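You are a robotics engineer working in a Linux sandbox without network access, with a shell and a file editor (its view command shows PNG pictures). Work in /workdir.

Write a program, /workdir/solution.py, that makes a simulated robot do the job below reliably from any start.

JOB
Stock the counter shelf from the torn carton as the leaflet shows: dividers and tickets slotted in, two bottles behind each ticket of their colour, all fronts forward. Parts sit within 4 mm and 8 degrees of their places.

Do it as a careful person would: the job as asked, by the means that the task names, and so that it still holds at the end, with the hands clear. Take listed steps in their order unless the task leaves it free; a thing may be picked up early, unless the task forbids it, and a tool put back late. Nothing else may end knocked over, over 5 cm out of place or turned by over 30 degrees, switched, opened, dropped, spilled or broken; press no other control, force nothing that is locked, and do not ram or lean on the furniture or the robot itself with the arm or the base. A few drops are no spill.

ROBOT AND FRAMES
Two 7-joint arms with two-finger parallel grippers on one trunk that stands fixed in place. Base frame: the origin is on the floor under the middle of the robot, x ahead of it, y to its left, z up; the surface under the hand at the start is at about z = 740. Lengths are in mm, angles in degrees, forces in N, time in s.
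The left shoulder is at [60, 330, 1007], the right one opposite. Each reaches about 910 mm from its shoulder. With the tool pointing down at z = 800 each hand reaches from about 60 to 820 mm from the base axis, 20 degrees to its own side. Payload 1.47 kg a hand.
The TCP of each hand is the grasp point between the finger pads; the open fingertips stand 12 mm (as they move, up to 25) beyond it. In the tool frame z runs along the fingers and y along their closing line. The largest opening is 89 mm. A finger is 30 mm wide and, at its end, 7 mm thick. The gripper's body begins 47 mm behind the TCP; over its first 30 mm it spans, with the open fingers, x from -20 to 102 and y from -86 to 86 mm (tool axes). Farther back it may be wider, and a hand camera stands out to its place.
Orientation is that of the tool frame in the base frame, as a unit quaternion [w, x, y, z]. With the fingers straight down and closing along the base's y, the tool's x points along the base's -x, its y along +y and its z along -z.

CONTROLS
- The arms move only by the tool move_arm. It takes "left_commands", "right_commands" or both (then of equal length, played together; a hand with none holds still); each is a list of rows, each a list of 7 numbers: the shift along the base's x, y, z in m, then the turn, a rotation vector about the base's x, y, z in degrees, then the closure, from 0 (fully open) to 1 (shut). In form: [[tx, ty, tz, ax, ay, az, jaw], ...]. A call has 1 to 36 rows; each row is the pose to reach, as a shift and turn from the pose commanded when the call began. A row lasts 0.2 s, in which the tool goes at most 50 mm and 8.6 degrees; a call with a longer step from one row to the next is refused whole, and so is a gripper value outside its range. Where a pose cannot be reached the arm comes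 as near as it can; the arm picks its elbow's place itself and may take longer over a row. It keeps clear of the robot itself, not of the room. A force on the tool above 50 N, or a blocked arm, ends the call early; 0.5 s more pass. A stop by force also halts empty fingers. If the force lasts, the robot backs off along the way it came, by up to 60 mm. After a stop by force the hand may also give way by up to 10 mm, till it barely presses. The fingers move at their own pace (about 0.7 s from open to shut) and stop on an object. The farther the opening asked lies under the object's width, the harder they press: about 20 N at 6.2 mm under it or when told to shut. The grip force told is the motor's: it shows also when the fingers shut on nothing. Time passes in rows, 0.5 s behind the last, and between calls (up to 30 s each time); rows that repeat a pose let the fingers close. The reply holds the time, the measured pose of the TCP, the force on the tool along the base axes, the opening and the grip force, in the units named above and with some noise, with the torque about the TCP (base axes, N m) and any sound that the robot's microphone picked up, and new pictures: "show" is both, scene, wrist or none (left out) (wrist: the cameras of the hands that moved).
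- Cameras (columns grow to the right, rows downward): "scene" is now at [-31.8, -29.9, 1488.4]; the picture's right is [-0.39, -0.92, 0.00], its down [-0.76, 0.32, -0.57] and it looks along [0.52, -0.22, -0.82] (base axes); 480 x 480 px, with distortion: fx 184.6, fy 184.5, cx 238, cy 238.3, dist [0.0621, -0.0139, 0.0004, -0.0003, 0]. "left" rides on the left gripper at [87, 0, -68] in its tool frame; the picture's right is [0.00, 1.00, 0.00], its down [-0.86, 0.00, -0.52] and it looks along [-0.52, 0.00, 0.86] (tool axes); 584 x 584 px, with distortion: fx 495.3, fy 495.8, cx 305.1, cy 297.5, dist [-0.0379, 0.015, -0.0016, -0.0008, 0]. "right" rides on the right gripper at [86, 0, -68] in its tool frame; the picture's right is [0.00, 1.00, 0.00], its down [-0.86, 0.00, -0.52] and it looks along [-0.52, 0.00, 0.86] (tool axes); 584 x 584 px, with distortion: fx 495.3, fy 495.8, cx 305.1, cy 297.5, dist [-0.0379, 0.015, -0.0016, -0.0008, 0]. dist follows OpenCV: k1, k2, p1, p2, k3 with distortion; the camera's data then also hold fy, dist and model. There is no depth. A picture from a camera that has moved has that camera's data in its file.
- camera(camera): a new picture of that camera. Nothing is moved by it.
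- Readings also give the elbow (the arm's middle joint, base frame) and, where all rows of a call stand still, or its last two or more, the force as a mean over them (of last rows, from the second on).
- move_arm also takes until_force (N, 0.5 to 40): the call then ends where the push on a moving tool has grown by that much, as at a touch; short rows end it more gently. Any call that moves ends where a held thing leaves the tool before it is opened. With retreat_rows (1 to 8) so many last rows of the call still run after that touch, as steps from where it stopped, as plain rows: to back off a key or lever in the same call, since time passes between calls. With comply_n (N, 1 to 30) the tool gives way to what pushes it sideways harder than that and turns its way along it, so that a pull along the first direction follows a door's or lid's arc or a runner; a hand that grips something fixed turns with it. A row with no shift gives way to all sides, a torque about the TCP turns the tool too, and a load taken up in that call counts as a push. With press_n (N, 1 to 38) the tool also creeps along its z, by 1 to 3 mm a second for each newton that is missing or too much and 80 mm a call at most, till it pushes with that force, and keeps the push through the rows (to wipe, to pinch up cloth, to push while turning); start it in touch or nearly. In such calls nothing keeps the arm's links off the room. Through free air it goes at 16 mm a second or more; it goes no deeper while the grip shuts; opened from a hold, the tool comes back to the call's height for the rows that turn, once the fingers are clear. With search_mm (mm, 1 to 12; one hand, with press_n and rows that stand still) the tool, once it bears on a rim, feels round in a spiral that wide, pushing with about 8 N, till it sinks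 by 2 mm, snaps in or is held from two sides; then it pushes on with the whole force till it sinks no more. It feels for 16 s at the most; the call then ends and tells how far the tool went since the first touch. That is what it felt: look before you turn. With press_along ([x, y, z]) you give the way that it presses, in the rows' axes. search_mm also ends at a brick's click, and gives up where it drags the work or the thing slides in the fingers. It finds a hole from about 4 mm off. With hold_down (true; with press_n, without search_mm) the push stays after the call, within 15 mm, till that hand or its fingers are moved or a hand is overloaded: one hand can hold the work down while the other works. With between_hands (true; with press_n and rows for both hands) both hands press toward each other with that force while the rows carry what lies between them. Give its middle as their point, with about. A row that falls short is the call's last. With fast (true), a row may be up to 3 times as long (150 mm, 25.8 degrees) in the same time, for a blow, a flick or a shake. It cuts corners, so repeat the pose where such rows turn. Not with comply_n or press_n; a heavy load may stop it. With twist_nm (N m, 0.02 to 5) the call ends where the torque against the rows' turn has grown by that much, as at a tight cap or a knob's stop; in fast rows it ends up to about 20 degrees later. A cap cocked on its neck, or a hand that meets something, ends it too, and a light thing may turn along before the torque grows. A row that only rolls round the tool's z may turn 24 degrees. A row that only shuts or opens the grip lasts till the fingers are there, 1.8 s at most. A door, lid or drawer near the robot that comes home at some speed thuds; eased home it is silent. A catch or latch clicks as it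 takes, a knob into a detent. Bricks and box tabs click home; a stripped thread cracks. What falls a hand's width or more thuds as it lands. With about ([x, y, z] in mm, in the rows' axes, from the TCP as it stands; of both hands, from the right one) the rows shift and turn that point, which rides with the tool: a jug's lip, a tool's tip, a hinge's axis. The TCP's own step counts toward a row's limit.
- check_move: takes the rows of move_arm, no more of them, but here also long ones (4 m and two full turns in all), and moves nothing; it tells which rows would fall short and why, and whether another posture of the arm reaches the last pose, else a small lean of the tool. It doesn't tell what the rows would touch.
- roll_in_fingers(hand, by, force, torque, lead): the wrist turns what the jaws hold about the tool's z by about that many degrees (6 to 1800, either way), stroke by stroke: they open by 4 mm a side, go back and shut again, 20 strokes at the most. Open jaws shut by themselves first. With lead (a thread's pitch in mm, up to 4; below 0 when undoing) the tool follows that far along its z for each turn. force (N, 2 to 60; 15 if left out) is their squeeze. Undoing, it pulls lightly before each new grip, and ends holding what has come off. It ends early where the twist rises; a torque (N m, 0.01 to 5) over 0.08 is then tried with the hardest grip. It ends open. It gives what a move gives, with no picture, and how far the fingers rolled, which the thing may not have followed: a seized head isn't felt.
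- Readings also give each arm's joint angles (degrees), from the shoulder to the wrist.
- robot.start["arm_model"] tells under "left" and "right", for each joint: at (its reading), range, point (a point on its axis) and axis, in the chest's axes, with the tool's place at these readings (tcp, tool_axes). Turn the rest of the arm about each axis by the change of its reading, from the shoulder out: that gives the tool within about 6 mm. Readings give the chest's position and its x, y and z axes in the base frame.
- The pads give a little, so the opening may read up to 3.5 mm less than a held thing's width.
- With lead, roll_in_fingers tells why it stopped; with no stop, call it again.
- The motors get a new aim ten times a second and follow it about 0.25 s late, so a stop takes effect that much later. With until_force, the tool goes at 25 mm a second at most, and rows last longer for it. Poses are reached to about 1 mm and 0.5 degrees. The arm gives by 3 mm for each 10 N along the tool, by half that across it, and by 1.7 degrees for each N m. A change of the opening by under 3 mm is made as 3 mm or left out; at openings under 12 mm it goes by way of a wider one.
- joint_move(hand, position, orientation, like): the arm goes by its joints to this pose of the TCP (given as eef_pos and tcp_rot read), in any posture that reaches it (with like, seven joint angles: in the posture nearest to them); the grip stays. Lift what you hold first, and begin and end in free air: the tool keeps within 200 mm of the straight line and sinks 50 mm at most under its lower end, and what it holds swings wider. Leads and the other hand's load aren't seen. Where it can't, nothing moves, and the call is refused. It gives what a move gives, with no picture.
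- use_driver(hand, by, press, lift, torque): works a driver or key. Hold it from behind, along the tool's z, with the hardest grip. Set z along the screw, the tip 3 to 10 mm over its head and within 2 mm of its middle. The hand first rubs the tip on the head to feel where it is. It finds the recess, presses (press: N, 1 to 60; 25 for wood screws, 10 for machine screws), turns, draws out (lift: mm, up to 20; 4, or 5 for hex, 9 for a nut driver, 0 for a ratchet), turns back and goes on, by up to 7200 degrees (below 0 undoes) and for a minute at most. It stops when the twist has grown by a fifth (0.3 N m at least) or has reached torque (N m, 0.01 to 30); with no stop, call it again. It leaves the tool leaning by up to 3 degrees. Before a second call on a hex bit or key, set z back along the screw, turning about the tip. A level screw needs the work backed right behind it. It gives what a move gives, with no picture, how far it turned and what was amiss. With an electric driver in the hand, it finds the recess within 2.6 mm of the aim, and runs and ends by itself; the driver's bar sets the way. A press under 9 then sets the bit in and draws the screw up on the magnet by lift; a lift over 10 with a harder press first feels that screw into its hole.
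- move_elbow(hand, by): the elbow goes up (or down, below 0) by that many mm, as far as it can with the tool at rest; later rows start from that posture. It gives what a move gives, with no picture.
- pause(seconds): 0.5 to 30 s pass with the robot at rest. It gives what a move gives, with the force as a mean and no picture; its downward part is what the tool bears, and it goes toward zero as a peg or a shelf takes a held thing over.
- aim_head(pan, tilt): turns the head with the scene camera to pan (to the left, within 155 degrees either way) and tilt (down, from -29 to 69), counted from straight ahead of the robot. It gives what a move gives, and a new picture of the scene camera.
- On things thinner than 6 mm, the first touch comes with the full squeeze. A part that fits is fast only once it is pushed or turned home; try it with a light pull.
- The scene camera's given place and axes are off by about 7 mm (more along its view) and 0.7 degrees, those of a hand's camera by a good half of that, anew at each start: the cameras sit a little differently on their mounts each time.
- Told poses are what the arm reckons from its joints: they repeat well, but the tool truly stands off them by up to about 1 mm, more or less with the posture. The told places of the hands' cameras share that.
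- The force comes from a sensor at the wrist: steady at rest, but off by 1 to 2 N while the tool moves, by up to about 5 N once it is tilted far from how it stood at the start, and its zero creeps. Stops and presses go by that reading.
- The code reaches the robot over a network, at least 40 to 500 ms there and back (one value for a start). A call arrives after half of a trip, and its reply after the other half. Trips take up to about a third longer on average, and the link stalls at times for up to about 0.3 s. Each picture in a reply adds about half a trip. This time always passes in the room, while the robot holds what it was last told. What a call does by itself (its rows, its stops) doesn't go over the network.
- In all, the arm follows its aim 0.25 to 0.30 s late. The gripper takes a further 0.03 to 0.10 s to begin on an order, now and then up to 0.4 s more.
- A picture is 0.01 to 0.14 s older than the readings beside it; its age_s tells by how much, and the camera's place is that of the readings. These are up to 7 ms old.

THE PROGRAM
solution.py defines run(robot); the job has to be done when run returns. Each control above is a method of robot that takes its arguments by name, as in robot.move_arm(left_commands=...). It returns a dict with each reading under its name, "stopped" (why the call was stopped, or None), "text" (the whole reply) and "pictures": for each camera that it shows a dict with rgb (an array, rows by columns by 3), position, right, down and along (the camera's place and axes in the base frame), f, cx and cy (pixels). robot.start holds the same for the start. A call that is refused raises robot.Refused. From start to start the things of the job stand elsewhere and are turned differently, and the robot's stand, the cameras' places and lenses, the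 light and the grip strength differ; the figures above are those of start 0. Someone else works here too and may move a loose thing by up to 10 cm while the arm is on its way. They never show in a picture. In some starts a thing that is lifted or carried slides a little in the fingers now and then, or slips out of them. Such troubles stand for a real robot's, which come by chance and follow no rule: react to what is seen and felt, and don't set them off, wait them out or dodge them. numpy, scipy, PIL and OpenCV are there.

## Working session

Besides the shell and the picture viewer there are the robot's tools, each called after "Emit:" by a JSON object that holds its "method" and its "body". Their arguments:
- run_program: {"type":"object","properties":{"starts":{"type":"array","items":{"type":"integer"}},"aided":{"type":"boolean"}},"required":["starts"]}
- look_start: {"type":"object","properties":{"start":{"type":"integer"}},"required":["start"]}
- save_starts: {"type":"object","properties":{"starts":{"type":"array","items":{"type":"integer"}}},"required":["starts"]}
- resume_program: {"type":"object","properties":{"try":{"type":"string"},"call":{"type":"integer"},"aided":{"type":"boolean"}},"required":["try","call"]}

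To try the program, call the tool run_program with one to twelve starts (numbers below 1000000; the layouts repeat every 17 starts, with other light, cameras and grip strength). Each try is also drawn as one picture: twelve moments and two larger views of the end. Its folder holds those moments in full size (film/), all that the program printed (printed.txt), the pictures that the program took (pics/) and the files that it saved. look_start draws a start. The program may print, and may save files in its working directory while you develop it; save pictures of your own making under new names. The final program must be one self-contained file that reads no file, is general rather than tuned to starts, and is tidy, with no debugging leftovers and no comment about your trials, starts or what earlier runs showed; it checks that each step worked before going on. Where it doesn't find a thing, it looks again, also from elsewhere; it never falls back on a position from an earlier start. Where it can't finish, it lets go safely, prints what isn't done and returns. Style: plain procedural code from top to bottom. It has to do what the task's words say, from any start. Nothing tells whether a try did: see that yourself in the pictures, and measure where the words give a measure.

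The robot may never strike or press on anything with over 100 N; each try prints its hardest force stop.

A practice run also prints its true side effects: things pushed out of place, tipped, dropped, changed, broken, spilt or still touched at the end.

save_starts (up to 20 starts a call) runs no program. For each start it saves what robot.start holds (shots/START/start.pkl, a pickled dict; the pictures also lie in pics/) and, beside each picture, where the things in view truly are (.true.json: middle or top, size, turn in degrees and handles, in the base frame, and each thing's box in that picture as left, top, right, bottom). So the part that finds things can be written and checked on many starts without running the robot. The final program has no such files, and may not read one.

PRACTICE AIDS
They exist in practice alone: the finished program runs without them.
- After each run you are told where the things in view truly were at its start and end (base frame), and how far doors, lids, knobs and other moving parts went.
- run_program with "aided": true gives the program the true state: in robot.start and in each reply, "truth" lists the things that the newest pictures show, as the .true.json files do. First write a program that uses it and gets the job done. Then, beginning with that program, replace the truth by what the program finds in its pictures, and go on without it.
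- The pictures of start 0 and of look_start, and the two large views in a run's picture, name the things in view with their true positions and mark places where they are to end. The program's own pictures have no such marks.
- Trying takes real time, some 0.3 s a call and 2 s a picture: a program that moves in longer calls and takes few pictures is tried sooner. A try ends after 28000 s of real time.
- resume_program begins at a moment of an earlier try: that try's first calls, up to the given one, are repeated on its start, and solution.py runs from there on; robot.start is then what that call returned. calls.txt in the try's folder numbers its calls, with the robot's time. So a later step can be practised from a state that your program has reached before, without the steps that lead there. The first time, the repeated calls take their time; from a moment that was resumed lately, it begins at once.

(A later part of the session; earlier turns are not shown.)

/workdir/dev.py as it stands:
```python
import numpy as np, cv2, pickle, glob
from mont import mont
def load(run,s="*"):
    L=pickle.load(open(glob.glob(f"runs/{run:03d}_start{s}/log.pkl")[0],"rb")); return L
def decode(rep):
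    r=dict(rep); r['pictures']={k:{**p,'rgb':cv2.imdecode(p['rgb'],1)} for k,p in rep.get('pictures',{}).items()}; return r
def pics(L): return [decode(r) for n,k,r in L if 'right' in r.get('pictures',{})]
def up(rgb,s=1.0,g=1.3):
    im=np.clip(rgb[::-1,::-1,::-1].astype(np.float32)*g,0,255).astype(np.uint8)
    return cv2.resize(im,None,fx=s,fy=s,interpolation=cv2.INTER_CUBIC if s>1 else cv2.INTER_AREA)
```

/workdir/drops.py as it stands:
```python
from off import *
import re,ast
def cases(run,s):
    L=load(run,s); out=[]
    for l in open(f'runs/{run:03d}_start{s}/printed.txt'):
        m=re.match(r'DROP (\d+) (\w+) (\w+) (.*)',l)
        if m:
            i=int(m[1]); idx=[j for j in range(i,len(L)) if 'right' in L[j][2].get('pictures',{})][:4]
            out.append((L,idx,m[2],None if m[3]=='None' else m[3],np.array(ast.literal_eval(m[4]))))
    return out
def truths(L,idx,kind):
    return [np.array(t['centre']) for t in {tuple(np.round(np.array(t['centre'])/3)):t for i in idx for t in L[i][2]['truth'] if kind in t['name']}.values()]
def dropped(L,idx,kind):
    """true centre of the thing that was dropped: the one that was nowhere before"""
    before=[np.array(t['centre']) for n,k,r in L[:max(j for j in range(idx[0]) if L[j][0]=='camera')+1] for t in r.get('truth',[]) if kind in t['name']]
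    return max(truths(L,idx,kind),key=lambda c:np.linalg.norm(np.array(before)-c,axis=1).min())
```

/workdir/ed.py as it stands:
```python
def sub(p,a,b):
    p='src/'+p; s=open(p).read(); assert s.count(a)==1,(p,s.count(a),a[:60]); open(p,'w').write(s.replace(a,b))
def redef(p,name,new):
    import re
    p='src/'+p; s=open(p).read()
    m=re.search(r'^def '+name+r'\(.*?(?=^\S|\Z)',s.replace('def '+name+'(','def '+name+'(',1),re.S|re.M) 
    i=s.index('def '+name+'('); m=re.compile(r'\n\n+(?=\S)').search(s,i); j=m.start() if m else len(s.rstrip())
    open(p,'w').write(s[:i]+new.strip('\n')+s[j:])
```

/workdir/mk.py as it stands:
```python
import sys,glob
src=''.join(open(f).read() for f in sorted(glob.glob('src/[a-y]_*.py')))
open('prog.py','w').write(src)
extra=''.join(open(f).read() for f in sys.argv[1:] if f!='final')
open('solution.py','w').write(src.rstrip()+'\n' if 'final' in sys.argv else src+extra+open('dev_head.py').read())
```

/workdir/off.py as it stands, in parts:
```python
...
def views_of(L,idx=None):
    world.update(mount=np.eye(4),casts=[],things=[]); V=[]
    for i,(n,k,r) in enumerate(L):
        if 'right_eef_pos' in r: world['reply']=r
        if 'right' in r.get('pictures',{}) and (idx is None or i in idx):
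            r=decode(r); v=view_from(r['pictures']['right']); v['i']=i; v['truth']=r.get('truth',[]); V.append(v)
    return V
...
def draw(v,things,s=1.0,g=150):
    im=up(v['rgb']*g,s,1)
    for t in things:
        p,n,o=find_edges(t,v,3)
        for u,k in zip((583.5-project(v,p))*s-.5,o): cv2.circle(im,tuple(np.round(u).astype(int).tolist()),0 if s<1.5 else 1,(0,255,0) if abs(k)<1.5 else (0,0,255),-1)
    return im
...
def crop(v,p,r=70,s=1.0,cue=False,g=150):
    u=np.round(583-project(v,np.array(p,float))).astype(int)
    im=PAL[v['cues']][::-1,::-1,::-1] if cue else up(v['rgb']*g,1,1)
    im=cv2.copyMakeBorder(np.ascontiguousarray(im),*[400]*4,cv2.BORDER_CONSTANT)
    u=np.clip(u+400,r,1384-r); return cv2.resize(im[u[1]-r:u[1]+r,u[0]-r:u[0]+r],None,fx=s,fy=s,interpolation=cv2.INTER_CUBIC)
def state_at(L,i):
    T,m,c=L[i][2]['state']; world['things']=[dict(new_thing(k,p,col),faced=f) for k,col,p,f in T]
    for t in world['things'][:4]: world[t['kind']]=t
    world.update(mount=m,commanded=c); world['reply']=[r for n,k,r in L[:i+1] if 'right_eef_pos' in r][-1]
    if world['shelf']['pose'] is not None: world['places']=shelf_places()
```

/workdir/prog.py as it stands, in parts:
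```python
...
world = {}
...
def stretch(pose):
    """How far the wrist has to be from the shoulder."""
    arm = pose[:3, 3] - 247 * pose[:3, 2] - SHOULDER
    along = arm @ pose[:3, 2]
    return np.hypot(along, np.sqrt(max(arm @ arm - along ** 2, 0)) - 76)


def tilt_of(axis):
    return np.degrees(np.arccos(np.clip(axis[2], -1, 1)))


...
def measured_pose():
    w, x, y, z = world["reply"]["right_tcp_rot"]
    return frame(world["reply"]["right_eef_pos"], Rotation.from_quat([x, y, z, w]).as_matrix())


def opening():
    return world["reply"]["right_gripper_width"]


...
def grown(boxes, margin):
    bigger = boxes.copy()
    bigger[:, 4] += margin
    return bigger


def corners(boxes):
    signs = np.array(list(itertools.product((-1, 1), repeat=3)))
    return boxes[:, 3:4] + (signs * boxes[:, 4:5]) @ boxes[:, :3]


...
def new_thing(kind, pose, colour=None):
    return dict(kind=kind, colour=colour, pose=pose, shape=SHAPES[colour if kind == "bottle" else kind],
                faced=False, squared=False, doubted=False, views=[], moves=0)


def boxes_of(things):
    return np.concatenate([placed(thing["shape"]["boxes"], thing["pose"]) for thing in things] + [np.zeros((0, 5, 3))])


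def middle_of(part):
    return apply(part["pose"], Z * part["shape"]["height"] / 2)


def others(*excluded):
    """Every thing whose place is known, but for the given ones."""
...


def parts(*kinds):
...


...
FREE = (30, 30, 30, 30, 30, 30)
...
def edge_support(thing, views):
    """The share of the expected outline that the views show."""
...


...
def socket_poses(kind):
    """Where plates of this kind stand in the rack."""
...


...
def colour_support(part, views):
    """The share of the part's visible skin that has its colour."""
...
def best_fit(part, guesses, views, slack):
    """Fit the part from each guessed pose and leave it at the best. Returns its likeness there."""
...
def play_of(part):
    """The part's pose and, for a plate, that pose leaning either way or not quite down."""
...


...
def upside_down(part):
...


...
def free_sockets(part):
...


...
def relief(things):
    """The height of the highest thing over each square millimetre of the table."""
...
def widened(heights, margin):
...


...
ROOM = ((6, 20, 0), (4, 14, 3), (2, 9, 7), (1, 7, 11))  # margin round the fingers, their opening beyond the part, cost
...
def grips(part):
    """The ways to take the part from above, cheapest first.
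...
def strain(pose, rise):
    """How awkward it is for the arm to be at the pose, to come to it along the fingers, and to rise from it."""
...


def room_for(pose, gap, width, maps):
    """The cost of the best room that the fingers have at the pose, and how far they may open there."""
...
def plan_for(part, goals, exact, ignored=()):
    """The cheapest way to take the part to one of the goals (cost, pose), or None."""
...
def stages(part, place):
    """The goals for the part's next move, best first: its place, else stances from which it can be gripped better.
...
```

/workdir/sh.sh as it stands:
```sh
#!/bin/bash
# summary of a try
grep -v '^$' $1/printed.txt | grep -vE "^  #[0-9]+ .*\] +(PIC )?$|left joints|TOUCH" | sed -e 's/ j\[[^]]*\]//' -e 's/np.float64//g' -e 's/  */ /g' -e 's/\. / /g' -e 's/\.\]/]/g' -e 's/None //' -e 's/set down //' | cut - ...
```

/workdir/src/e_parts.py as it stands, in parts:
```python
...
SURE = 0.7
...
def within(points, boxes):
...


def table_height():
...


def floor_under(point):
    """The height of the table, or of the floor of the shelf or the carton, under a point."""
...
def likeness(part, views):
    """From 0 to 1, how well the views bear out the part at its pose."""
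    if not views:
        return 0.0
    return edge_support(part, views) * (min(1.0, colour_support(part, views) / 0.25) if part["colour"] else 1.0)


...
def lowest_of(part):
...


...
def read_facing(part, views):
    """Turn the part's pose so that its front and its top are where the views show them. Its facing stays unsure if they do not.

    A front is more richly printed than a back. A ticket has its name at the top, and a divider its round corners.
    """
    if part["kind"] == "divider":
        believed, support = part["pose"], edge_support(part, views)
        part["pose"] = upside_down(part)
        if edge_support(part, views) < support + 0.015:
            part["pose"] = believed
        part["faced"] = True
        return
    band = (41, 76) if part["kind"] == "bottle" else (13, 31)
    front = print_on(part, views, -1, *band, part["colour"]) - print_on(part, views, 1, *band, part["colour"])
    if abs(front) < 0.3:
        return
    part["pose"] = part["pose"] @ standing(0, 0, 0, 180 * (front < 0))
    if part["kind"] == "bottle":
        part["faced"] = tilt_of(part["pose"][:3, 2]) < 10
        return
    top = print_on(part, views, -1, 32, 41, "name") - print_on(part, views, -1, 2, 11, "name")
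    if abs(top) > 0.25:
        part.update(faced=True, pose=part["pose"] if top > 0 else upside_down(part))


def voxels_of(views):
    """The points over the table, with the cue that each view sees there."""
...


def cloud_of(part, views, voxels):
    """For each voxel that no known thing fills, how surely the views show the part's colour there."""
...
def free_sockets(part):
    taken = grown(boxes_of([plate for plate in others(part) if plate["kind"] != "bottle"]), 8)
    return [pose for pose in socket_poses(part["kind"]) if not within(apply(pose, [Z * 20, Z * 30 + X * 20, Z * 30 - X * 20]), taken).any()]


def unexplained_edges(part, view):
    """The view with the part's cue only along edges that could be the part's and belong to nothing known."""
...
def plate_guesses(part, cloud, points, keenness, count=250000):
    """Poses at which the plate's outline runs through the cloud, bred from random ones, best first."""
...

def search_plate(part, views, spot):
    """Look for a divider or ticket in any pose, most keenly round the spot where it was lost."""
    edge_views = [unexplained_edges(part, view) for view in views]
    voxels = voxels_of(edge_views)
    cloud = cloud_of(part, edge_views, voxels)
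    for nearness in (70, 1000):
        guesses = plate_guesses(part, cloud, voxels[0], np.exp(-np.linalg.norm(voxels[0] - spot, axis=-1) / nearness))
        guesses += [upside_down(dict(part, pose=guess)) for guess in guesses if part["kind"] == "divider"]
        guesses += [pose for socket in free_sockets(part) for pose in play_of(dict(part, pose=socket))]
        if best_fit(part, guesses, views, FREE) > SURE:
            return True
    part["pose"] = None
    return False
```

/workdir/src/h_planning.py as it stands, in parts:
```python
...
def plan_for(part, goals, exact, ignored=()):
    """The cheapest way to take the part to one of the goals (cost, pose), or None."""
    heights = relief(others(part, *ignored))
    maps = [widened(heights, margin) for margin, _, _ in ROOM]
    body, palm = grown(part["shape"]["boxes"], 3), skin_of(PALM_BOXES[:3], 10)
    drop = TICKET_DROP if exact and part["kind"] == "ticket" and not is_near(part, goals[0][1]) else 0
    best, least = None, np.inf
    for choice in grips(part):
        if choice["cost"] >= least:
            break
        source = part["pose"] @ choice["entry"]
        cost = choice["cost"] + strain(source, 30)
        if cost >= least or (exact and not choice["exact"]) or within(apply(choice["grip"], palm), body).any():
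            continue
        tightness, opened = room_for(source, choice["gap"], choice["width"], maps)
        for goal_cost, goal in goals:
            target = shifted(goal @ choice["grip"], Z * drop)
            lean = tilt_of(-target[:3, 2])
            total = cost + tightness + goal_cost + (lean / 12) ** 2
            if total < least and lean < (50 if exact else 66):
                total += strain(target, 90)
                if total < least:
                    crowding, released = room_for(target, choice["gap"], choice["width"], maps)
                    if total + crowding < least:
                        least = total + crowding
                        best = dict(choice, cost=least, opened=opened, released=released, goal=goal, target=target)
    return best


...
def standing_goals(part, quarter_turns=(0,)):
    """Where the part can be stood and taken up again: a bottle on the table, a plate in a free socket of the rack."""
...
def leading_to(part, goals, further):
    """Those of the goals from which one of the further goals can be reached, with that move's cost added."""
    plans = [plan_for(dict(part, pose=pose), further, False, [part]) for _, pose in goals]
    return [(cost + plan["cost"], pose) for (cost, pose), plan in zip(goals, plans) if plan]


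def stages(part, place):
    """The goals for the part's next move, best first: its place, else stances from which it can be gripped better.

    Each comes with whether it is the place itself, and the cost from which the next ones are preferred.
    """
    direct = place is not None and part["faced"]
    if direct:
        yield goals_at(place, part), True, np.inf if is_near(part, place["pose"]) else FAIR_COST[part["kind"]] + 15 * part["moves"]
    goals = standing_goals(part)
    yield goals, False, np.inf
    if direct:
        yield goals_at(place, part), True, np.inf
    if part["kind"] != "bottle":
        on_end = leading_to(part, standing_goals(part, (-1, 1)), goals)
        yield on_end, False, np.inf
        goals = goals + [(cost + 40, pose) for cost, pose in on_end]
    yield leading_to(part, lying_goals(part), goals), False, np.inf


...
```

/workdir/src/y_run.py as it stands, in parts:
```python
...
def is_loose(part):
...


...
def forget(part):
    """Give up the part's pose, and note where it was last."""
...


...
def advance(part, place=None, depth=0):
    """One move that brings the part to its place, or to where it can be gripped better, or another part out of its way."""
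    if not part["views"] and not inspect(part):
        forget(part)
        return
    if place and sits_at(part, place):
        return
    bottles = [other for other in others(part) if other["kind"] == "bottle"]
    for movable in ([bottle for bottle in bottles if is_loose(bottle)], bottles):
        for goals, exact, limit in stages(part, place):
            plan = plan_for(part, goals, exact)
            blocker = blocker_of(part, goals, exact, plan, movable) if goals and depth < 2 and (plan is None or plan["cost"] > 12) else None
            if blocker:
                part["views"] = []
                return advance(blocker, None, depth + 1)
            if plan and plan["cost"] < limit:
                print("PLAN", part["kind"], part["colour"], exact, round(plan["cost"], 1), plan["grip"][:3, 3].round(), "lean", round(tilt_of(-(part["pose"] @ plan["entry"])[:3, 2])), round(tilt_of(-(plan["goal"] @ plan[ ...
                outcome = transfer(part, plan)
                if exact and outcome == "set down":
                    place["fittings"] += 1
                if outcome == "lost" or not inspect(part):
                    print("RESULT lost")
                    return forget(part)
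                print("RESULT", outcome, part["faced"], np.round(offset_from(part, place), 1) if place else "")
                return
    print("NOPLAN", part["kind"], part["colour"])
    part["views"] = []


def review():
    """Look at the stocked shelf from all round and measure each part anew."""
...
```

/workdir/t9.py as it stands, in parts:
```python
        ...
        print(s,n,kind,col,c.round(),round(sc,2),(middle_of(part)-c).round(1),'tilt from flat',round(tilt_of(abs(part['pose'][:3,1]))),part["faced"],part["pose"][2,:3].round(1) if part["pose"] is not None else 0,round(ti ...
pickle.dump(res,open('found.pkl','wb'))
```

```bash
cd /workdir && cat > t13.py <<'E'
from drops import *
import pickle
R=pickle.load(open('found.pkl','rb')); ims=[]
for s,n in ((1,0),(1,1),(1,2),(5,1),(5,2),(10,2)):
    L,idx,kind,col,spot=cases(18,s)[n]; V=views_of(L,idx); state_at(L,idx[0]); p=new_thing(kind,R[18,s,n],col)
    a=edge_support(p,V); p['pose']=upside_down(p); print(s,n,round(a,3),round(edge_support(p,V),3))
L=load(17,9); V=views_of(L); state_at(L,len(L)-1)
for p in parts('divider'):
    for name,W in (('review',V[-5:]),):
        P=p['pose']; a=edge_support(p,W); p['pose']=upside_down(p); print(name,round(a,3),round(edge_support(p,W),3)); p['pose']=P
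for k in range(3):
    W=V[22+7*k+4:22+7*k+7]; state_at(L,W[-1]['i']+1); p=min(parts('divider'),key=lambda p:np.linalg.norm(middle_of(p)-[615,-180-70*k,799]))
    a=edge_support(p,W); p['pose']=upside_down(p); print('placed',round(a,3),round(edge_support(p,W),3))
L,idx,kind,col,spot=cases(18,1)[6]; V=views_of(L,idx); state_at(L,idx[0]); p=new_thing(kind,R[18,1,6],col)
print('false',edge_support(p,V),colour_support(p,V))
a=[crop(dict(v,rgb=draw(v,[p])[::-1,::-1,::-1]/150),middle_of(p),60,2.5) for v in V]
for so in free_sockets(p): print(so[:3,3].round(),round(best_fit(p,play_of(dict(p,pose=so)),V,FREE),2),round(colour_support(p,V),2))
so=min(socket_poses('ticket'),key=lambda q:abs(q[0,3]-610)); print(best_fit(p,play_of(dict(p,pose=so)),V,FREE),edge_support(p,V),colour_support(p,V))
b=[crop(dict(v,rgb=draw(v,[p])[::-1,::-1,::-1]/150),middle_of(p),60,2.5) for v in V]
cv2.imwrite('v/a.png',np.vstack([np.hstack(a),np.hstack(b)]))
E
python3 t13.py
```

```text
1 0 0.922 0.823
1 1 0.871 0.819
1 2 0.874 0.847
5 1 0.901 0.808
5 2 0.886 0.855
10 2 0.967 0.854
review 0.937 0.873
review 0.929 0.865
review 0.91 0.801
placed 0.927 0.822
placed 0.904 0.819
placed 0.857 0.77
false 0.7627737226277372 0.7209302325581395
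0.9117758424839075 0.9280575539568345 0.24561403508771928
```

View /workdir/v/a.png

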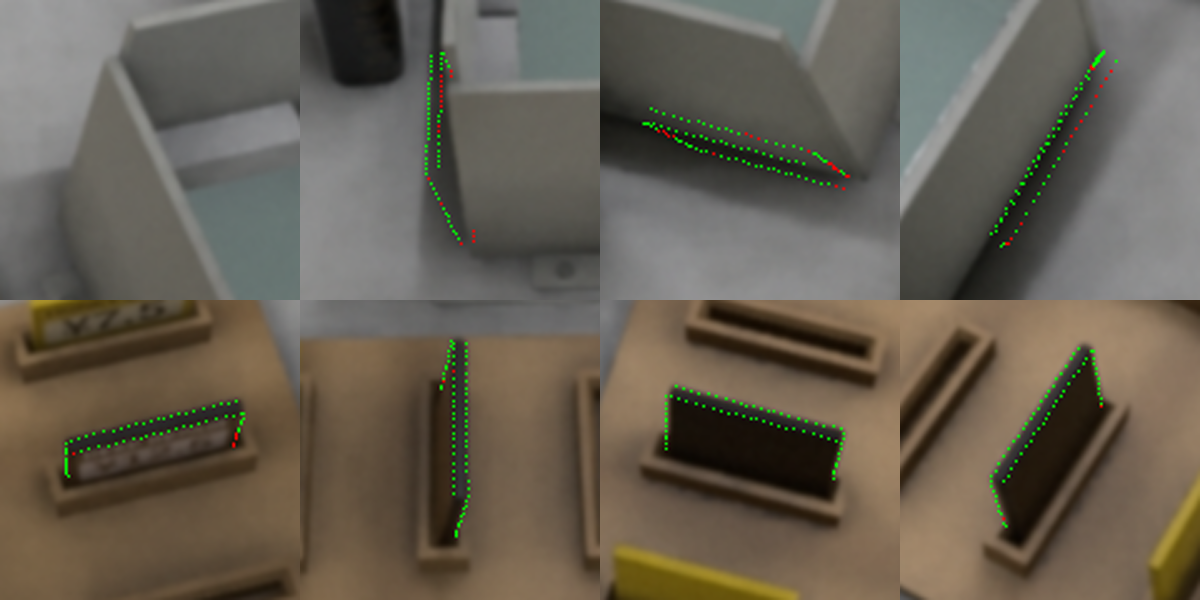

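```bash
cd /workdir && python3 - <<'E'
from ed import *
sub('e_parts.py','''if plate["kind"] != "bottle"]), 8)''','''if plate["kind"] in ("divider", "ticket")]), 8)''')
sub('e_parts.py','''support + 0.015:''','''support + 0.005 + 0.045 * believed[2, 2]:''')
sub('e_parts.py','''colour_support(part, views) / 0.25)''','''colour_support(part, views) / (0.25 if part["kind"] == "bottle" else 0.12))''')
redef('e_parts.py','search_plate','''
def search_plate(part, views, spot):
    """Look for a divider or ticket in any pose, most keenly round the spot where it was lost."""
    edge_views = [unexplained_edges(part, view) for view in views]
    voxels = voxels_of(edge_views)
    cloud, distances = cloud_of(part, edge_views, voxels), np.linalg.norm(voxels[0] - spot, axis=-1)
    guesses = [guess for nearness in (70, 1000) for guess in plate_guesses(part, cloud * np.exp(-distances / nearness / 15), voxels[0], np.exp(-distances / nearness))]
    guesses += [upside_down(dict(part, pose=guess)) for guess in guesses if part["kind"] == "divider"]
    guesses += [pose for socket in free_sockets(part) for pose in play_of(dict(part, pose=socket))]
    if best_fit(part, guesses, views, FREE) < SURE:
        part["pose"] = None
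    return part["pose"] is not None
''')
E
python3 mk.py; python3 t9.py | awk '{print $1,$2,$3,$4,$0~/NOT/?"NOT":"", $NF}' | tr '\n' ';'; cat > t14.py <<'E'
from drops import *
import pickle
R=pickle.load(open('found.pkl','rb'))
def solve(part,place):
    out=[]
    for step in range(5):
        for k,(goals,exact,limit) in enumerate(stages(part,place)):
            plan=plan_for(part,goals,exact)
            if plan and plan['cost']<limit: break
        else: return out+['NOPLAN']
        g=plan['goal']; what='place' if exact else 'flat' if abs(g[2,1])>.9 else 'up' if g[2,2]>.9 else 'end'
        out.append(f"{what} c{plan['cost']:.0f} {'E' if plan['edgewise'] else ''} {tilt_of(-(part['pose']@plan['entry'])[:3,2]):.0f}/{tilt_of(-plan['target'][:3,2]):.0f}")
        part.update(pose=g,moves=part['moves']+1,faced=True)
        if exact: return out
    return out
if __name__=='__main__':
  for (run,s,n),P in R.items():
    L,idx,kind,col,spot=cases(run,s)[n]; state_at(L,idx[0]); part=new_thing(kind,P,col); world['things'].append(part); part['faced']=True
    place=[p for p in world['places'] if p['kind']==kind and p['colour']==col][0]
    for b in parts('bottle'):
        if b['pose'] is not None and np.linalg.norm(middle_of(b)[:2]-place['pose'][:2,3])<140: b['pose']=None
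    t=time.time(); print(s,n,kind,middle_of(part).round(),solve(part,place),round(time.time()-t))
E
echo; python3 t14.py
```

```text
1 0 divider None  7;1 1 divider None  7;1 2 divider None  6;1 3 ticket pink NOT 6;1 4 ticket yellow  6;1 5 ticket blue  6;1 6 ticket black  6;5 0 divider None  6;5 1 divider None  5;5 2 divider None  5;5 3 ticket pink  5;5 4 ticket yellow  5;5 5 ticket blue  6;5 6 ticket black  6;10 0 divider None  6;10 1 divider None  5;10 2 divider None  6;10 3 ticket pink  6;10 4 ticket yellow  6;10 5 ticket blue  6;10 6 ticket black  6;
1 0 divider [458.  10. 748.] ['end c103 E 54/40', 'place c31  50/40'] 6
1 1 divider [582. 115. 757.] ['place c17  23/0'] 0
1 2 divider [405. -60. 769.] ['place c0  0/0'] 0
1 4 ticket [657. -20. 769.] ['place c1  8/0'] 0
1 5 ticket [ 401. -189.  766.] ['up c31  50/40', 'place c0  0/0'] 4
1 6 ticket [608. -20. 768.] ['place c1  9/0'] 0
5 0 divider [520.  61. 763.] ['flat c190 E 0/0', 'end c98 E 35/55', 'place c31  50/40'] 27
5 1 divider [462.  47. 756.] ['end c91 E 39/40', 'place c31  50/40'] 10
5 2 divider [ 329. -210.  769.] ['place c3  15/15'] 0
5 3 ticket [ 447. -171.  742.] ['flat c110 E 0/0', 'up c74 E 55/35', 'place c0  0/0'] 34
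5 4 ticket [659. -32. 780.] ['up c24  30/35', 'place c1  0/0'] 2
5 5 ticket [ 338. -134.  742.] ['up c75 E 25/65', 'place c0  0/0'] 2
5 6 ticket [539. -37. 760.] ['flat c152 E 56/45', 'up c62 E 40/50', 'place c0  0/0'] 60
10 0 divider [498. -36. 748.] ['end c104 E 53/40', 'place c32  50/40'] 6
10 1 divider [414. -17. 747.] ['end c98 E 32/55', 'place c32  50/40'] 10
10 2 divider [567.  68. 763.] ['flat c180 E 0/0', 'end c103 E 35/55', 'place c32  50/40'] 40
10 3 ticket [ 539. -192.  787.] ['place c9  5/10'] 0
10 4 ticket [ 498. -238.  742.] ['flat c114 E 0/0', 'up c74 E 55/35', 'place c0  0/0'] 37
10 5 ticket [557. -71. 769.] ['place c0  8/0'] 0
10 6 ticket [661. -71. 774.] ['place c1  12/0'] 0
```

```bash
cd /workdir && python3 - <<'E'
from ed import *
sub('e_parts.py','''    if not views:
        return 0.0
    return edge_support(part, views) *''','''    if not views or lowest_of(part) < table_height() - 5 or within(middle_of(part)[None], grown(boxes_of(others(part)), -1))[0]:
        return 0.0
    return edge_support(part, views) *''')
E
cat > exp5.py <<'E'

_lower, _move, _seen = lower, move, []
_rng = None
_CHANCE = dict(divider=1.0, ticket=1.0, bottle=0.0)
_LAST = 7
def lower(part, target):
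    global move, _rng
    if _rng is None:
        _rng = np.random.default_rng(int(world["robot"].start["pictures"]["right"]["f"] * 1000))
    first = not any(part is p for p in _seen)
    _seen.append(part)
    if not first or _rng.random() > _CHANCE[part["kind"]]:
        return _lower(part, target)
    def cut(poses, *a, **k):
        n = int(_rng.uniform(1.5, len(poses) + 1)); _move(poses[:n]); _move([], opening() + 14, hold=4); print("CUT", len(_LOG), n, len(poses), measured_pose()[:3, 3].round()); return "lost"
    move = cut
    try: return _lower(part, target)
    finally: move = _move
_places = shelf_places
def shelf_places(): return _places()[:_LAST]
E
python3 mk.py exp5.py; python3 t9.py | awk '{print $1,$2,$3,$5,$6,$7,$8,$9,$10,$11,$12,$13}' | head -3
```

```text
1 0 divider [458. 9. 748.] 0.92 [0. 1.4 0.4] tilt from
1 1 divider [405. -61. 769.] 0.87 [ 0.6 1.4 -0.1] tilt
1 2 divider [ 294. -119. 769.] 0.85 [-1.4 1.3 -0.4] tilt
```

Emit:
{"method": "run_program", "body": {"starts": [1], "aided": true}}

```text
start 1: the program ran to its end; ended at 1107 s after 326 calls; force stops 0; side effects: none; picture: runs/019_start1/film.png
truly, at the start (base frame, mm): shelf divider middle [585.0, 150.0, 777.0], turned -90.0 degrees; shelf divider middle [585.0, 108.0, 777.0], turned -90.0 degrees; shelf divider middle [585.0, 66.0, 777.0], turned -90.0 degrees; shelf ticket middle [560.0, -22.0, 769.0], turned -90.0 degrees; travel shampoo middle [709.0, -374.0, 807.0], turned 167.0 degrees; travel shampoo middle [574.0, -609.0, 812.0], turned 27.0 degrees; shelf ticket middle [660.0, -22.0, 769.0], turned -90.0 degrees; travel shampoo middle [503.0, -425.0, 808.0], turned 31.0 degrees; travel shampoo middle [377.0, -513.0, 807.0], turned 56.0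 degrees; shelf ticket middle [510.0, -22.0, 769.0], turned -90.0 degrees; travel shampoo middle [658.0, -642.0, 812.0], turned 106.0 degrees; shelf ticket middle [610.0, -22.0, 769.0], turned -90.0 degrees; travel shampoo middle [696.0, -294.0, 807.0], turned -118.0 degrees; travel shampoo middle [680.0, -213.0, 807.0], turned -85.0 degrees
truly, at the end (base frame, mm): shelf divider middle [320.0, -180.0, 769.0], turned -89.0 degrees; shelf divider middle [565.0, -249.0, 799.0], turned -90.0 degrees; shelf divider middle [565.0, -179.0, 799.0], turned -90.0 degrees; shelf ticket middle [560.0, -22.0, 769.0], turned -90.0 degrees; travel shampoo middle [709.0, -374.0, 807.0], turned 167.0 degrees; travel shampoo middle [574.0, -609.0, 812.0], turned 27.0 degrees; shelf ticket middle [660.0, -22.0, 769.0], turned -90.0 degrees; travel shampoo middle [503.0, -425.0, 808.0], turned 31.0 degrees; travel shampoo middle [377.0, -513.0, 807.0], turned 56.0 degrees; shelf ticket middle [510.0, -22.0, 769.0], turned -90.0 degrees; travel shampoo middle [834.0, -491.0, 807.0], turned -31.0 degrees; travel shampoo middle [658.0, -642.0, 812.0], turned 106.0 degrees; shelf ticket middle [610.0, -22.0, 769.0], turned -90.0 degrees; travel shampoo middle [696.0, -294.0, 807.0], turned -118.0 degrees; travel shampoo middle [680.0, -213.0, 807.0], turned -85.0 degrees; torn carton middle [593.0, -577.0, 782.0], turned -91.0 degrees
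```

```bash
cd /workdir && sed -i 's/HOVER|DOWN|SEARCH|RESULT/HOVER|DOWN|SEARCH|RESULT|EDGE|MISS|CUT/' sh.sh && ./sh.sh runs/019_start1 260 | grep -v REVIEW
```

```text
divider True 1.4 [-2 0 43] lean 10 10 24 24 [ 565 -178 770] | H 0.91 | CUT 59 5 14 [583 68 915] | R lost
STOCK [('divider', None, [588.0, 73.0, 784.0])]
divider True 8.7 [-1 -0 51] lean 15 5 18 24 [ 565 -178 770] | H 0.79 | D touch 0.5 | R True [0.7 0.3]
divider True 0.3 [-1 0 43] lean 5 5 24 24 [ 565 -248 770] | H 0.93 | CUT 133 2 17 [584 110 854] | R lost
STOCK [('divider', None, [593.0, 110.0, 784.0])]
divider True 1.0 [-1 0 43] lean 11 5 24 24 [ 565 -248 770] | H 0.93 | D touch 0.8 | R True [0.3 0.2]
divider True 0.3 [-1 -0 43] lean 5 5 24 24 [ 566 -318 770] | H 0.93 | CUT 208 15 21 [ 458 -179 915] | R lost
STOCK [('divider', None, [320.0, -179.0, 769.0])]
NOPLAN divider None
NOPLAN divider None
NOPLAN divider None
NOPLAN divider None
NOPLAN divider None
NOPLAN divider None
NOPLAN divider None
NOPLAN divider None
NOPLAN divider None
NOPLAN divider None
NOPLAN divider None
Not done: a divider is not in its place.
Not done: pink ticket is not in its place.
Not done: yellow ticket is not in its place.
Not done: blue ticket is not in its place.
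Not done: black ticket is not in its place.
CPU 1014
```

```bash
cd /workdir && cat > t15.py <<'E'
from off import *
import cProfile,pstats
L=load(19,1); state_at(L,len(L)-8)
part=min(parts('divider'),key=lambda p:middle_of(p)[0]); print(part['pose'].round(2),part['faced'])
place=world['places'][2]
def f():
    for goals,exact,limit in stages(part,place):
        plan=plan_for(part,goals,exact); print(len(goals),exact,limit,plan and plan['cost'])
cProfile.run('f()','p.prof'); pstats.Stats('p.prof').sort_stats('cumtime').print_stats(12)
heights = relief(others(part)); maps = [widened(heights, margin) for margin, _, _ in ROOM]
for ch in grips(part)[:400:40]:
    src=part['pose']@ch['entry']; print(round(ch['cost']),round(stretch(src)),strain(src,30),room_for(src,ch['gap'],ch['width'],maps))
E
python3 t15.py | grep -v '^$' | cut -c1-130
```

```text
[[-1.0000e+00 -2.0000e-02  0.0000e+00  3.2010e+02]
 [-2.0000e-02  1.0000e+00 -0.0000e+00 -1.7876e+02]
 [-0.0000e+00 -0.0000e+00 -1.0000e+00  7.9765e+02]
 [ 0.0000e+00  0.0000e+00  0.0000e+00  1.0000e+00]] True
2 True 35 None
6 False inf None
2 True inf None
6 False inf None
15 False inf None
Thu Dec 24 11:15:30 2026    p.prof
         26909366 function calls (26909356 primitive calls) in 37.375 seconds
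   Ordered by: cumulative time
   List reduced from 194 to 12 due to restriction <12>
   ncalls  tottime  percall  cumtime  percall filename:lineno(function)
        1    0.000    0.000   37.375   37.375 {built-in method builtins.exec}
        1    0.000    0.000   37.375   37.375 <string>:1(<module>)
        1    0.003    0.003   37.375   37.375 /workdir/t15.py:6(f)
       33    0.738    0.022   37.173    1.126 /workdir/prog.py:1180(plan_for)
        6    0.000    0.000   28.609    4.768 /workdir/prog.py:1244(stages)
        2    0.009    0.004   28.419   14.210 /workdir/prog.py:1238(leading_to)
    16316    0.096    0.000   14.123    0.001 /workdir/prog.py:1170(room_for)
36738/36728    0.027    0.000   13.963    0.000 {built-in method builtins.all}
   107533    0.285    0.000   13.946    0.000 /workdir/prog.py:1174(<genexpr>)
    70805    0.547    0.000   13.399    0.000 /workdir/prog.py:954(headroom)
    44390    0.201    0.000   10.749    0.000 /workdir/prog.py:1163(strain)
   103851    1.166    0.000    8.403    0.000 /workdir/prog.py:99(yaw_and_swing)
0 226 5.383622971319085 (0, 24)
6 208 7.2483733142470275 (0, 24)
10 288 0.0 (inf, None)
12 307 0.0 (0, 24)
14 243 3.68396850195771 (0, 24)
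15 272 0.7780703173544566 (0, 24)
16 225 5.5358778532531066 (0, 24)
17 331 0.0 (inf, None)
18 159 inf (0, 24)
20 188 inf (inf, None)
```

```bash
cd /workdir && python3 - <<'E'
from ed import *
sub('e_parts.py','''        part["pose"] = upside_down(part)
        if edge_support(part, views) < support + 0.005 + 0.045 * believed[2, 2]:
''','''        faint = abs(believed[2, 2]) > 0.9 and floor_under(middle_of(part)) == table_height()
        part["pose"] = upside_down(part)
        if edge_support(part, views) < support + 0.005 + (1 if faint else 0.045) * believed[2, 2]:
''')
sub('e_parts.py','''A ticket has its name at the top, and a divider its round corners.
''','''A ticket has its name at the top, and a divider its round corners.
    Those are too faint where it stands on the bare table; there it is taken to be upright, which the shelf will show.
''')
sub('h_planning.py','''        on_end = leading_to(part, standing_goals(part, (-1, 1)), goals)
        yield on_end, False, np.inf
        goals = goals + [(cost + 40, pose) for cost, pose in on_end]
''','''        stances = standing_goals(part, (-1, 1))
        on_end = leading_to(part, stances, goals)
        yield on_end, False, np.inf
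        yield leading_to(part, [stance for stance in stances if not any(stance[1] is pose for _, pose in on_end)], on_end), False, np.inf
        goals = goals + [(cost + 40, pose) for cost, pose in on_end]
''')
sub('h_planning.py','''    heights = relief(others(part, *ignored))
''','''    if not goals:
        return None
    heights = relief(others(part, *ignored))
''')
sub('h_planning.py','''    plans = [plan_for(dict(part, pose=pose), further, False, [part]) for _, pose in goals]
''','''    plans = [plan_for(dict(part, pose=pose), further, False, [part] + parts("bottle")) for _, pose in goals]
''')
sub('y_run.py','''    for movable in ([bottle for bottle in bottles if is_loose(bottle)], bottles):
        for goals, exact, limit in stages(part, place):
''','''    for movable, choices in zip(([bottle for bottle in bottles if is_loose(bottle)], bottles), itertools.tee(stages(part, place))):
        for goals, exact, limit in choices:
''')
sub('y_run.py','''    print("NOPLAN", part["kind"], part["colour"])
    part["views"] = []
''','''    print("NOPLAN", part["kind"], part["colour"])
    forget(part)
    if place:
        place["tries"] += 3
''')
E
python3 mk.py exp5.py
```

```text
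(no output)
```

Emit:
{"method": "run_program", "body": {"starts": [5,10], "aided": true}}

```text
start 5: the program ran to its end; ended at 1694 s after 719 calls; force stops 0; side effects: none; picture: runs/020_start5/film.png
truly, at the start (base frame, mm): shelf divider middle [585.0, 150.0, 777.0], turned -90.0 degrees; shelf divider middle [585.0, 108.0, 777.0], turned -90.0 degrees; shelf divider middle [585.0, 66.0, 777.0], turned -90.0 degrees; shelf ticket middle [560.0, -22.0, 769.0], turned -90.0 degrees; travel shampoo middle [714.0, -248.0, 807.0], turned 11.0 degrees; travel shampoo middle [323.0, -622.0, 807.0], turned 172.0 degrees; shelf ticket middle [660.0, -22.0, 769.0], turned -90.0 degrees; travel shampoo middle [543.0, -509.0, 812.0], turned 162.0 degrees; travel shampoo middle [383.0, -330.0, 807.0], turned 179.0 degrees; shelf ticket middle [510.0, -22.0, 769.0], turned -90.0 degrees; travel shampoo middle [594.0, -790.0, 807.0], turned -132.0 degrees; travel shampoo middle [689.0, -606.0, 812.0], turned -35.0 degrees; shelf ticket middle [610.0, -22.0, 769.0], turned -90.0 degrees; travel shampoo middle [411.0, -519.0, 807.0], turned -47.0 degrees; travel shampoo middle [405.0, -446.0, 807.0], turned -174.0 degrees
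truly, at the end (base frame, mm): shelf divider middle [565.0, -319.0, 799.0], turned -90.0 degrees; shelf divider middle [565.0, -249.0, 799.0], turned -90.0 degrees; shelf divider middle [566.0, -179.0, 799.0], turned -90.0 degrees; shelf ticket middle [489.0, -144.0, 781.0], turned -90.0 degrees; travel shampoo middle [714.0, -248.0, 807.0], turned 11.0 degrees; travel shampoo middle [323.0, -622.0, 807.0], turned 172.0 degrees; shelf ticket middle [660.0, -22.0, 769.0], turned -90.0 degrees; travel shampoo middle [543.0, -509.0, 812.0], turned 162.0 degrees; travel shampoo middle [383.0, -330.0, 807.0], turned 179.0 degrees; shelf ticket middle [510.0, -22.0, 769.0], turned -90.0 degrees; travel shampoo middle [594.0, -790.0, 807.0], turned -132.0 degrees; travel shampoo middle [689.0, -606.0, 812.0], turned -35.0 degrees; shelf ticket middle [612.0, -22.0, 770.0], turned -90.0 degrees; travel shampoo middle [411.0, -519.0, 807.0], turned -47.0 degrees; travel shampoo middle [405.0, -446.0, 807.0], turned -174.0 degrees; torn carton middle [601.0, -574.0, 782.0], turned -90.0 degrees

start 10: the program ran to its end; ended at 1749 s after 717 calls; force stops 0; side effects: none; picture: runs/020_start10/film.png
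truly, at the start (base frame, mm): shelf divider middle [635.0, 100.0, 777.0], turned -90.0 degrees; shelf divider middle [635.0, 58.0, 777.0], turned -90.0 degrees; shelf divider middle [635.0, 16.0, 777.0], turned -90.0 degrees; shelf ticket middle [610.0, -72.0, 769.0], turned -90.0 degrees; travel shampoo middle [751.0, -333.0, 807.0], turned -89.0 degrees; travel shampoo middle [511.0, -481.0, 807.0], turned -42.0 degrees; shelf ticket middle [710.0, -72.0, 769.0], turned -90.0 degrees; travel shampoo middle [694.0, -628.0, 812.0], turned -131.0 degrees; travel shampoo middle [548.0, -817.0, 807.0], turned 11.0 degrees; shelf ticket middle [560.0, -72.0, 769.0], turned -90.0 degrees; travel shampoo middle [433.0, -623.0, 807.0], turned 76.0 degrees; shelf ticket middle [660.0, -72.0, 769.0], turned -90.0 degrees; travel shampoo middle [619.0, -554.0, 812.0], turned -21.0 degrees
truly, at the end (base frame, mm): shelf divider middle [615.0, -369.0, 799.0], turned -90.0 degrees; shelf divider middle [615.0, -299.0, 799.0], turned -90.0 degrees; shelf divider middle [615.0, -229.0, 799.0], turned -90.0 degrees; shelf ticket middle [539.0, -195.0, 781.0], turned -90.0 degrees; travel shampoo middle [751.0, -333.0, 807.0], turned -89.0 degrees; travel shampoo middle [511.0, -481.0, 807.0], turned -42.0 degrees; shelf ticket middle [552.0, -59.0, 768.0], turned -90.0 degrees; travel shampoo middle [694.0, -628.0, 812.0], turned -131.0 degrees; shelf ticket middle [562.0, -72.0, 769.0], turned -90.0 degrees; travel shampoo middle [792.0, -554.0, 807.0], turned -80.0 degrees; travel shampoo middle [433.0, -623.0, 807.0], turned 76.0 degrees; shelf ticket middle [660.0, -72.0, 769.0], turned -90.0 degrees; travel shampoo middle [619.0, -554.0, 812.0], turned -21.0 degrees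; travel shampoo middle [890.0, -599.0, 807.0], turned -29.0 degrees; torn carton middle [651.0, -624.0, 782.0], turned -90.0 degrees; shelf leaflet middle [946.0, -284.0, 873.0], turned -85.0 degrees
```

```bash
cd /workdir && for s in 5 10; do ./sh.sh runs/020_start$s 260 | grep -v REVIEW; done
```

```text
divider True 0.0 [ 0 0 43] lean 0 0 24 24 [ 564 -179 770] | H 0.89
 #58 t127.2 move_ [584.6, 67.6, 915.2] w18.0 F[0.0, 0.5, 0.0] ['heard: thud'] | CUT 59 5 14 [585 68 915] | R lost
STOCK [('divider', None, [585.0, 68.0, 777.0])]
divider True 0.0 [ 0 0 43] lean 0 0 24 24 [ 564 -179 770] | H 0.87 | D touch -0.6 | R True [0.5 0.1]
divider True 0.0 [ 0 0 43] lean 0 0 24 24 [ 564 -249 770] | H 0.92 | CUT 132 2 17 [584 109 853] | R lost
STOCK [('divider', None, [584.0, 110.0, 778.0])]
divider True 0.0 [ 0 -0 43] lean 0 0 24 24 [ 564 -249 770] | H 0.79 | D touch 0.3 | R True [0.5 0.2]
divider True 0.3 [-1 0 43] lean 5 5 24 24 [ 564 -319 770] | H 0.81 | CUT 205 15 21 [ 457 -179 915] | R lost
STOCK [('divider', None, [333.0, -220.0, 742.0])]
divider False 99.9 [ 5 -24 29] lean 30 60 78 78 [613 67 815] | H 0.92 | EDGE 0.5 | D touch 14.0
 #259 t638.2 move_ [579.8, 48.8, 819.9] w58.0 F[0.7, 1.2, 0.8] ['the right tool went since the first touch: [-4.9, 5.1, -12.8]', 'stopped in row 1 (right hand): it sank and bears again, or is held from two sides; the commanded pose is now the measured one'] | SEARCH touch 0.7 | R lost
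STOCK [('divider', None, [579.0, 37.0, 780.0])]
divider False 102.7 [ 7 20 29] lean 40 40 78 78 [555 67 815] | H 0.84 | EDGE 3.2 | D touch -0.9 | R True [386.7 90.1]
divider False 47.1 [33 -0 30] lean 0 0 24 24 [613 67 815] | H 0.79 | D touch 0.4 | R True [387.3 90 ]
divider True 31.0 [ 8 -0 40] lean 50 40 24 24 [ 564 -319 770] | H 0.87 | D touch 1.8 | R True [0.8 0.1]
ticket pink True 0.4 [ 0 0 46] lean 8 0 24 24 [ 489 -144 760] | H 0.87 | CUT 376 1 11 [553 -22 821] | R lost
STOCK [('ticket', 'pink', [562.0, -20.0, 769.0])]
ticket pink True 0.4 [ 0 -0 46] lean 8 0 24 24 [ 489 -144 760] | H 0.87 | D 0.1 | R True [ 0.5 179.3]
NOPLAN ticket pink
STOCK [('ticket', 'pink', None)]
STOCK [('ticket', 'pink', None)]
STOCK [('ticket', 'pink', None)]
STOCK [('ticket', 'pink', None)]
STOCK [('ticket', 'pink', None)]
STOCK [('ticket', 'pink', None)]
STOCK [('ticket', 'pink', None)]
Not done: pink ticket is not in its place.
Not done: yellow ticket is not in its place.
Not done: blue ticket is not in its place.
Not done: black ticket is not in its place.
CPU 310

divider True 0.0 [ 0 -0 43] lean 0 0 24 24 [ 615 -229 770] | H 0.89
 #58 t132.9 move_ [635.7, 17.2, 915.0] w18.0 F[0.2, 0.3, -0.1] ['heard: thud'] | CUT 59 5 14 [636 17 915] | R lost
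STOCK [('divider', None, [634.0, 13.0, 777.0])]
divider True 0.8 [ 0 0 43] lean 11 0 24 24 [ 615 -229 770] | H 0.84 | D touch -0.6 | R True [0.6 0.1]
divider True 0.0 [ 0 0 43] lean 0 0 24 24 [ 615 -299 770] | H 0.81 | CUT 134 2 17 [635 58 853] | R lost
STOCK [('divider', None, [634.0, 59.0, 777.0])]
divider True 0.0 [ 0 0 43] lean 0 0 24 24 [ 615 -299 770] | H 0.88 | D touch -0.8 | R True [0.8 0.1]
divider True 0.3 [-1 0 43] lean 5 5 24 24 [ 615 -369 770] | H 0.67 | CUT 215 15 21 [ 507 -230 916] | R lost
STOCK [('divider', None, [383.0, -234.0, 769.0])]
divider True 0.4 [-1 0 43] lean 5 5 24 24 [ 615 -369 770] | H 0.88 | D touch -0.1 | R True [0.7 0.1]
ticket pink True 0.0 [ 0 0 46] lean 0 0 24 24 [ 539 -194 760] | H 0.83 | CUT 294 1 11 [610 -70 822] | R lost
STOCK [('ticket', 'pink', [613.0, -72.0, 770.0])]
ticket pink True 0.4 [ 0 0 46] lean 7 0 24 24 [ 539 -194 760] | H 0.81 | D 0.4 | R True [ 0.5 179.1]
NOPLAN ticket pink
STOCK [('ticket', 'pink', [539.0, -193.0, 781.0])]
ticket pink False 14.0 [ 0 -0 53] lean 1 0 24 24 [610 -71 748] | H 0.81 | D 0.0 | R True [141.7 0.5]
ticket pink True 0.0 [ 0 0 46] lean 0 0 24 24 [ 539 -194 760] | H 0.86 | D 0.0 | R True [0.5 0.7]
ticket yellow True 0.0 [ 0 0 46] lean 0 0 24 24 [ 539 -264 760] | H 0.85
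 #453 t1113.6 move_ [547.8, -57.6, 906.8] w18.0 F[-0.3, -0.2, -0.6] ['heard: thud'] | CUT 454 8 15 [548 -58 907] | R lost
STOCK [('ticket', 'yellow', [554.0, -58.0, 769.0])]
NOPLAN ticket yellow
STOCK [('ticket', 'yellow', [554.0, -58.0, 769.0])]
NOPLAN ticket yellow
STOCK [('ticket', 'yellow', [558.0, -58.0, 774.0])]
STOCK [('ticket', 'yellow', [554.0, -58.0, 769.0])]
NOPLAN ticket yellow
STOCK [('ticket', 'yellow', [554.0, -58.0, 768.0])]
Not done: yellow ticket is not in its place.
Not done: blue ticket is not in its place.
Not done: black ticket is not in its place.
CPU 370
```

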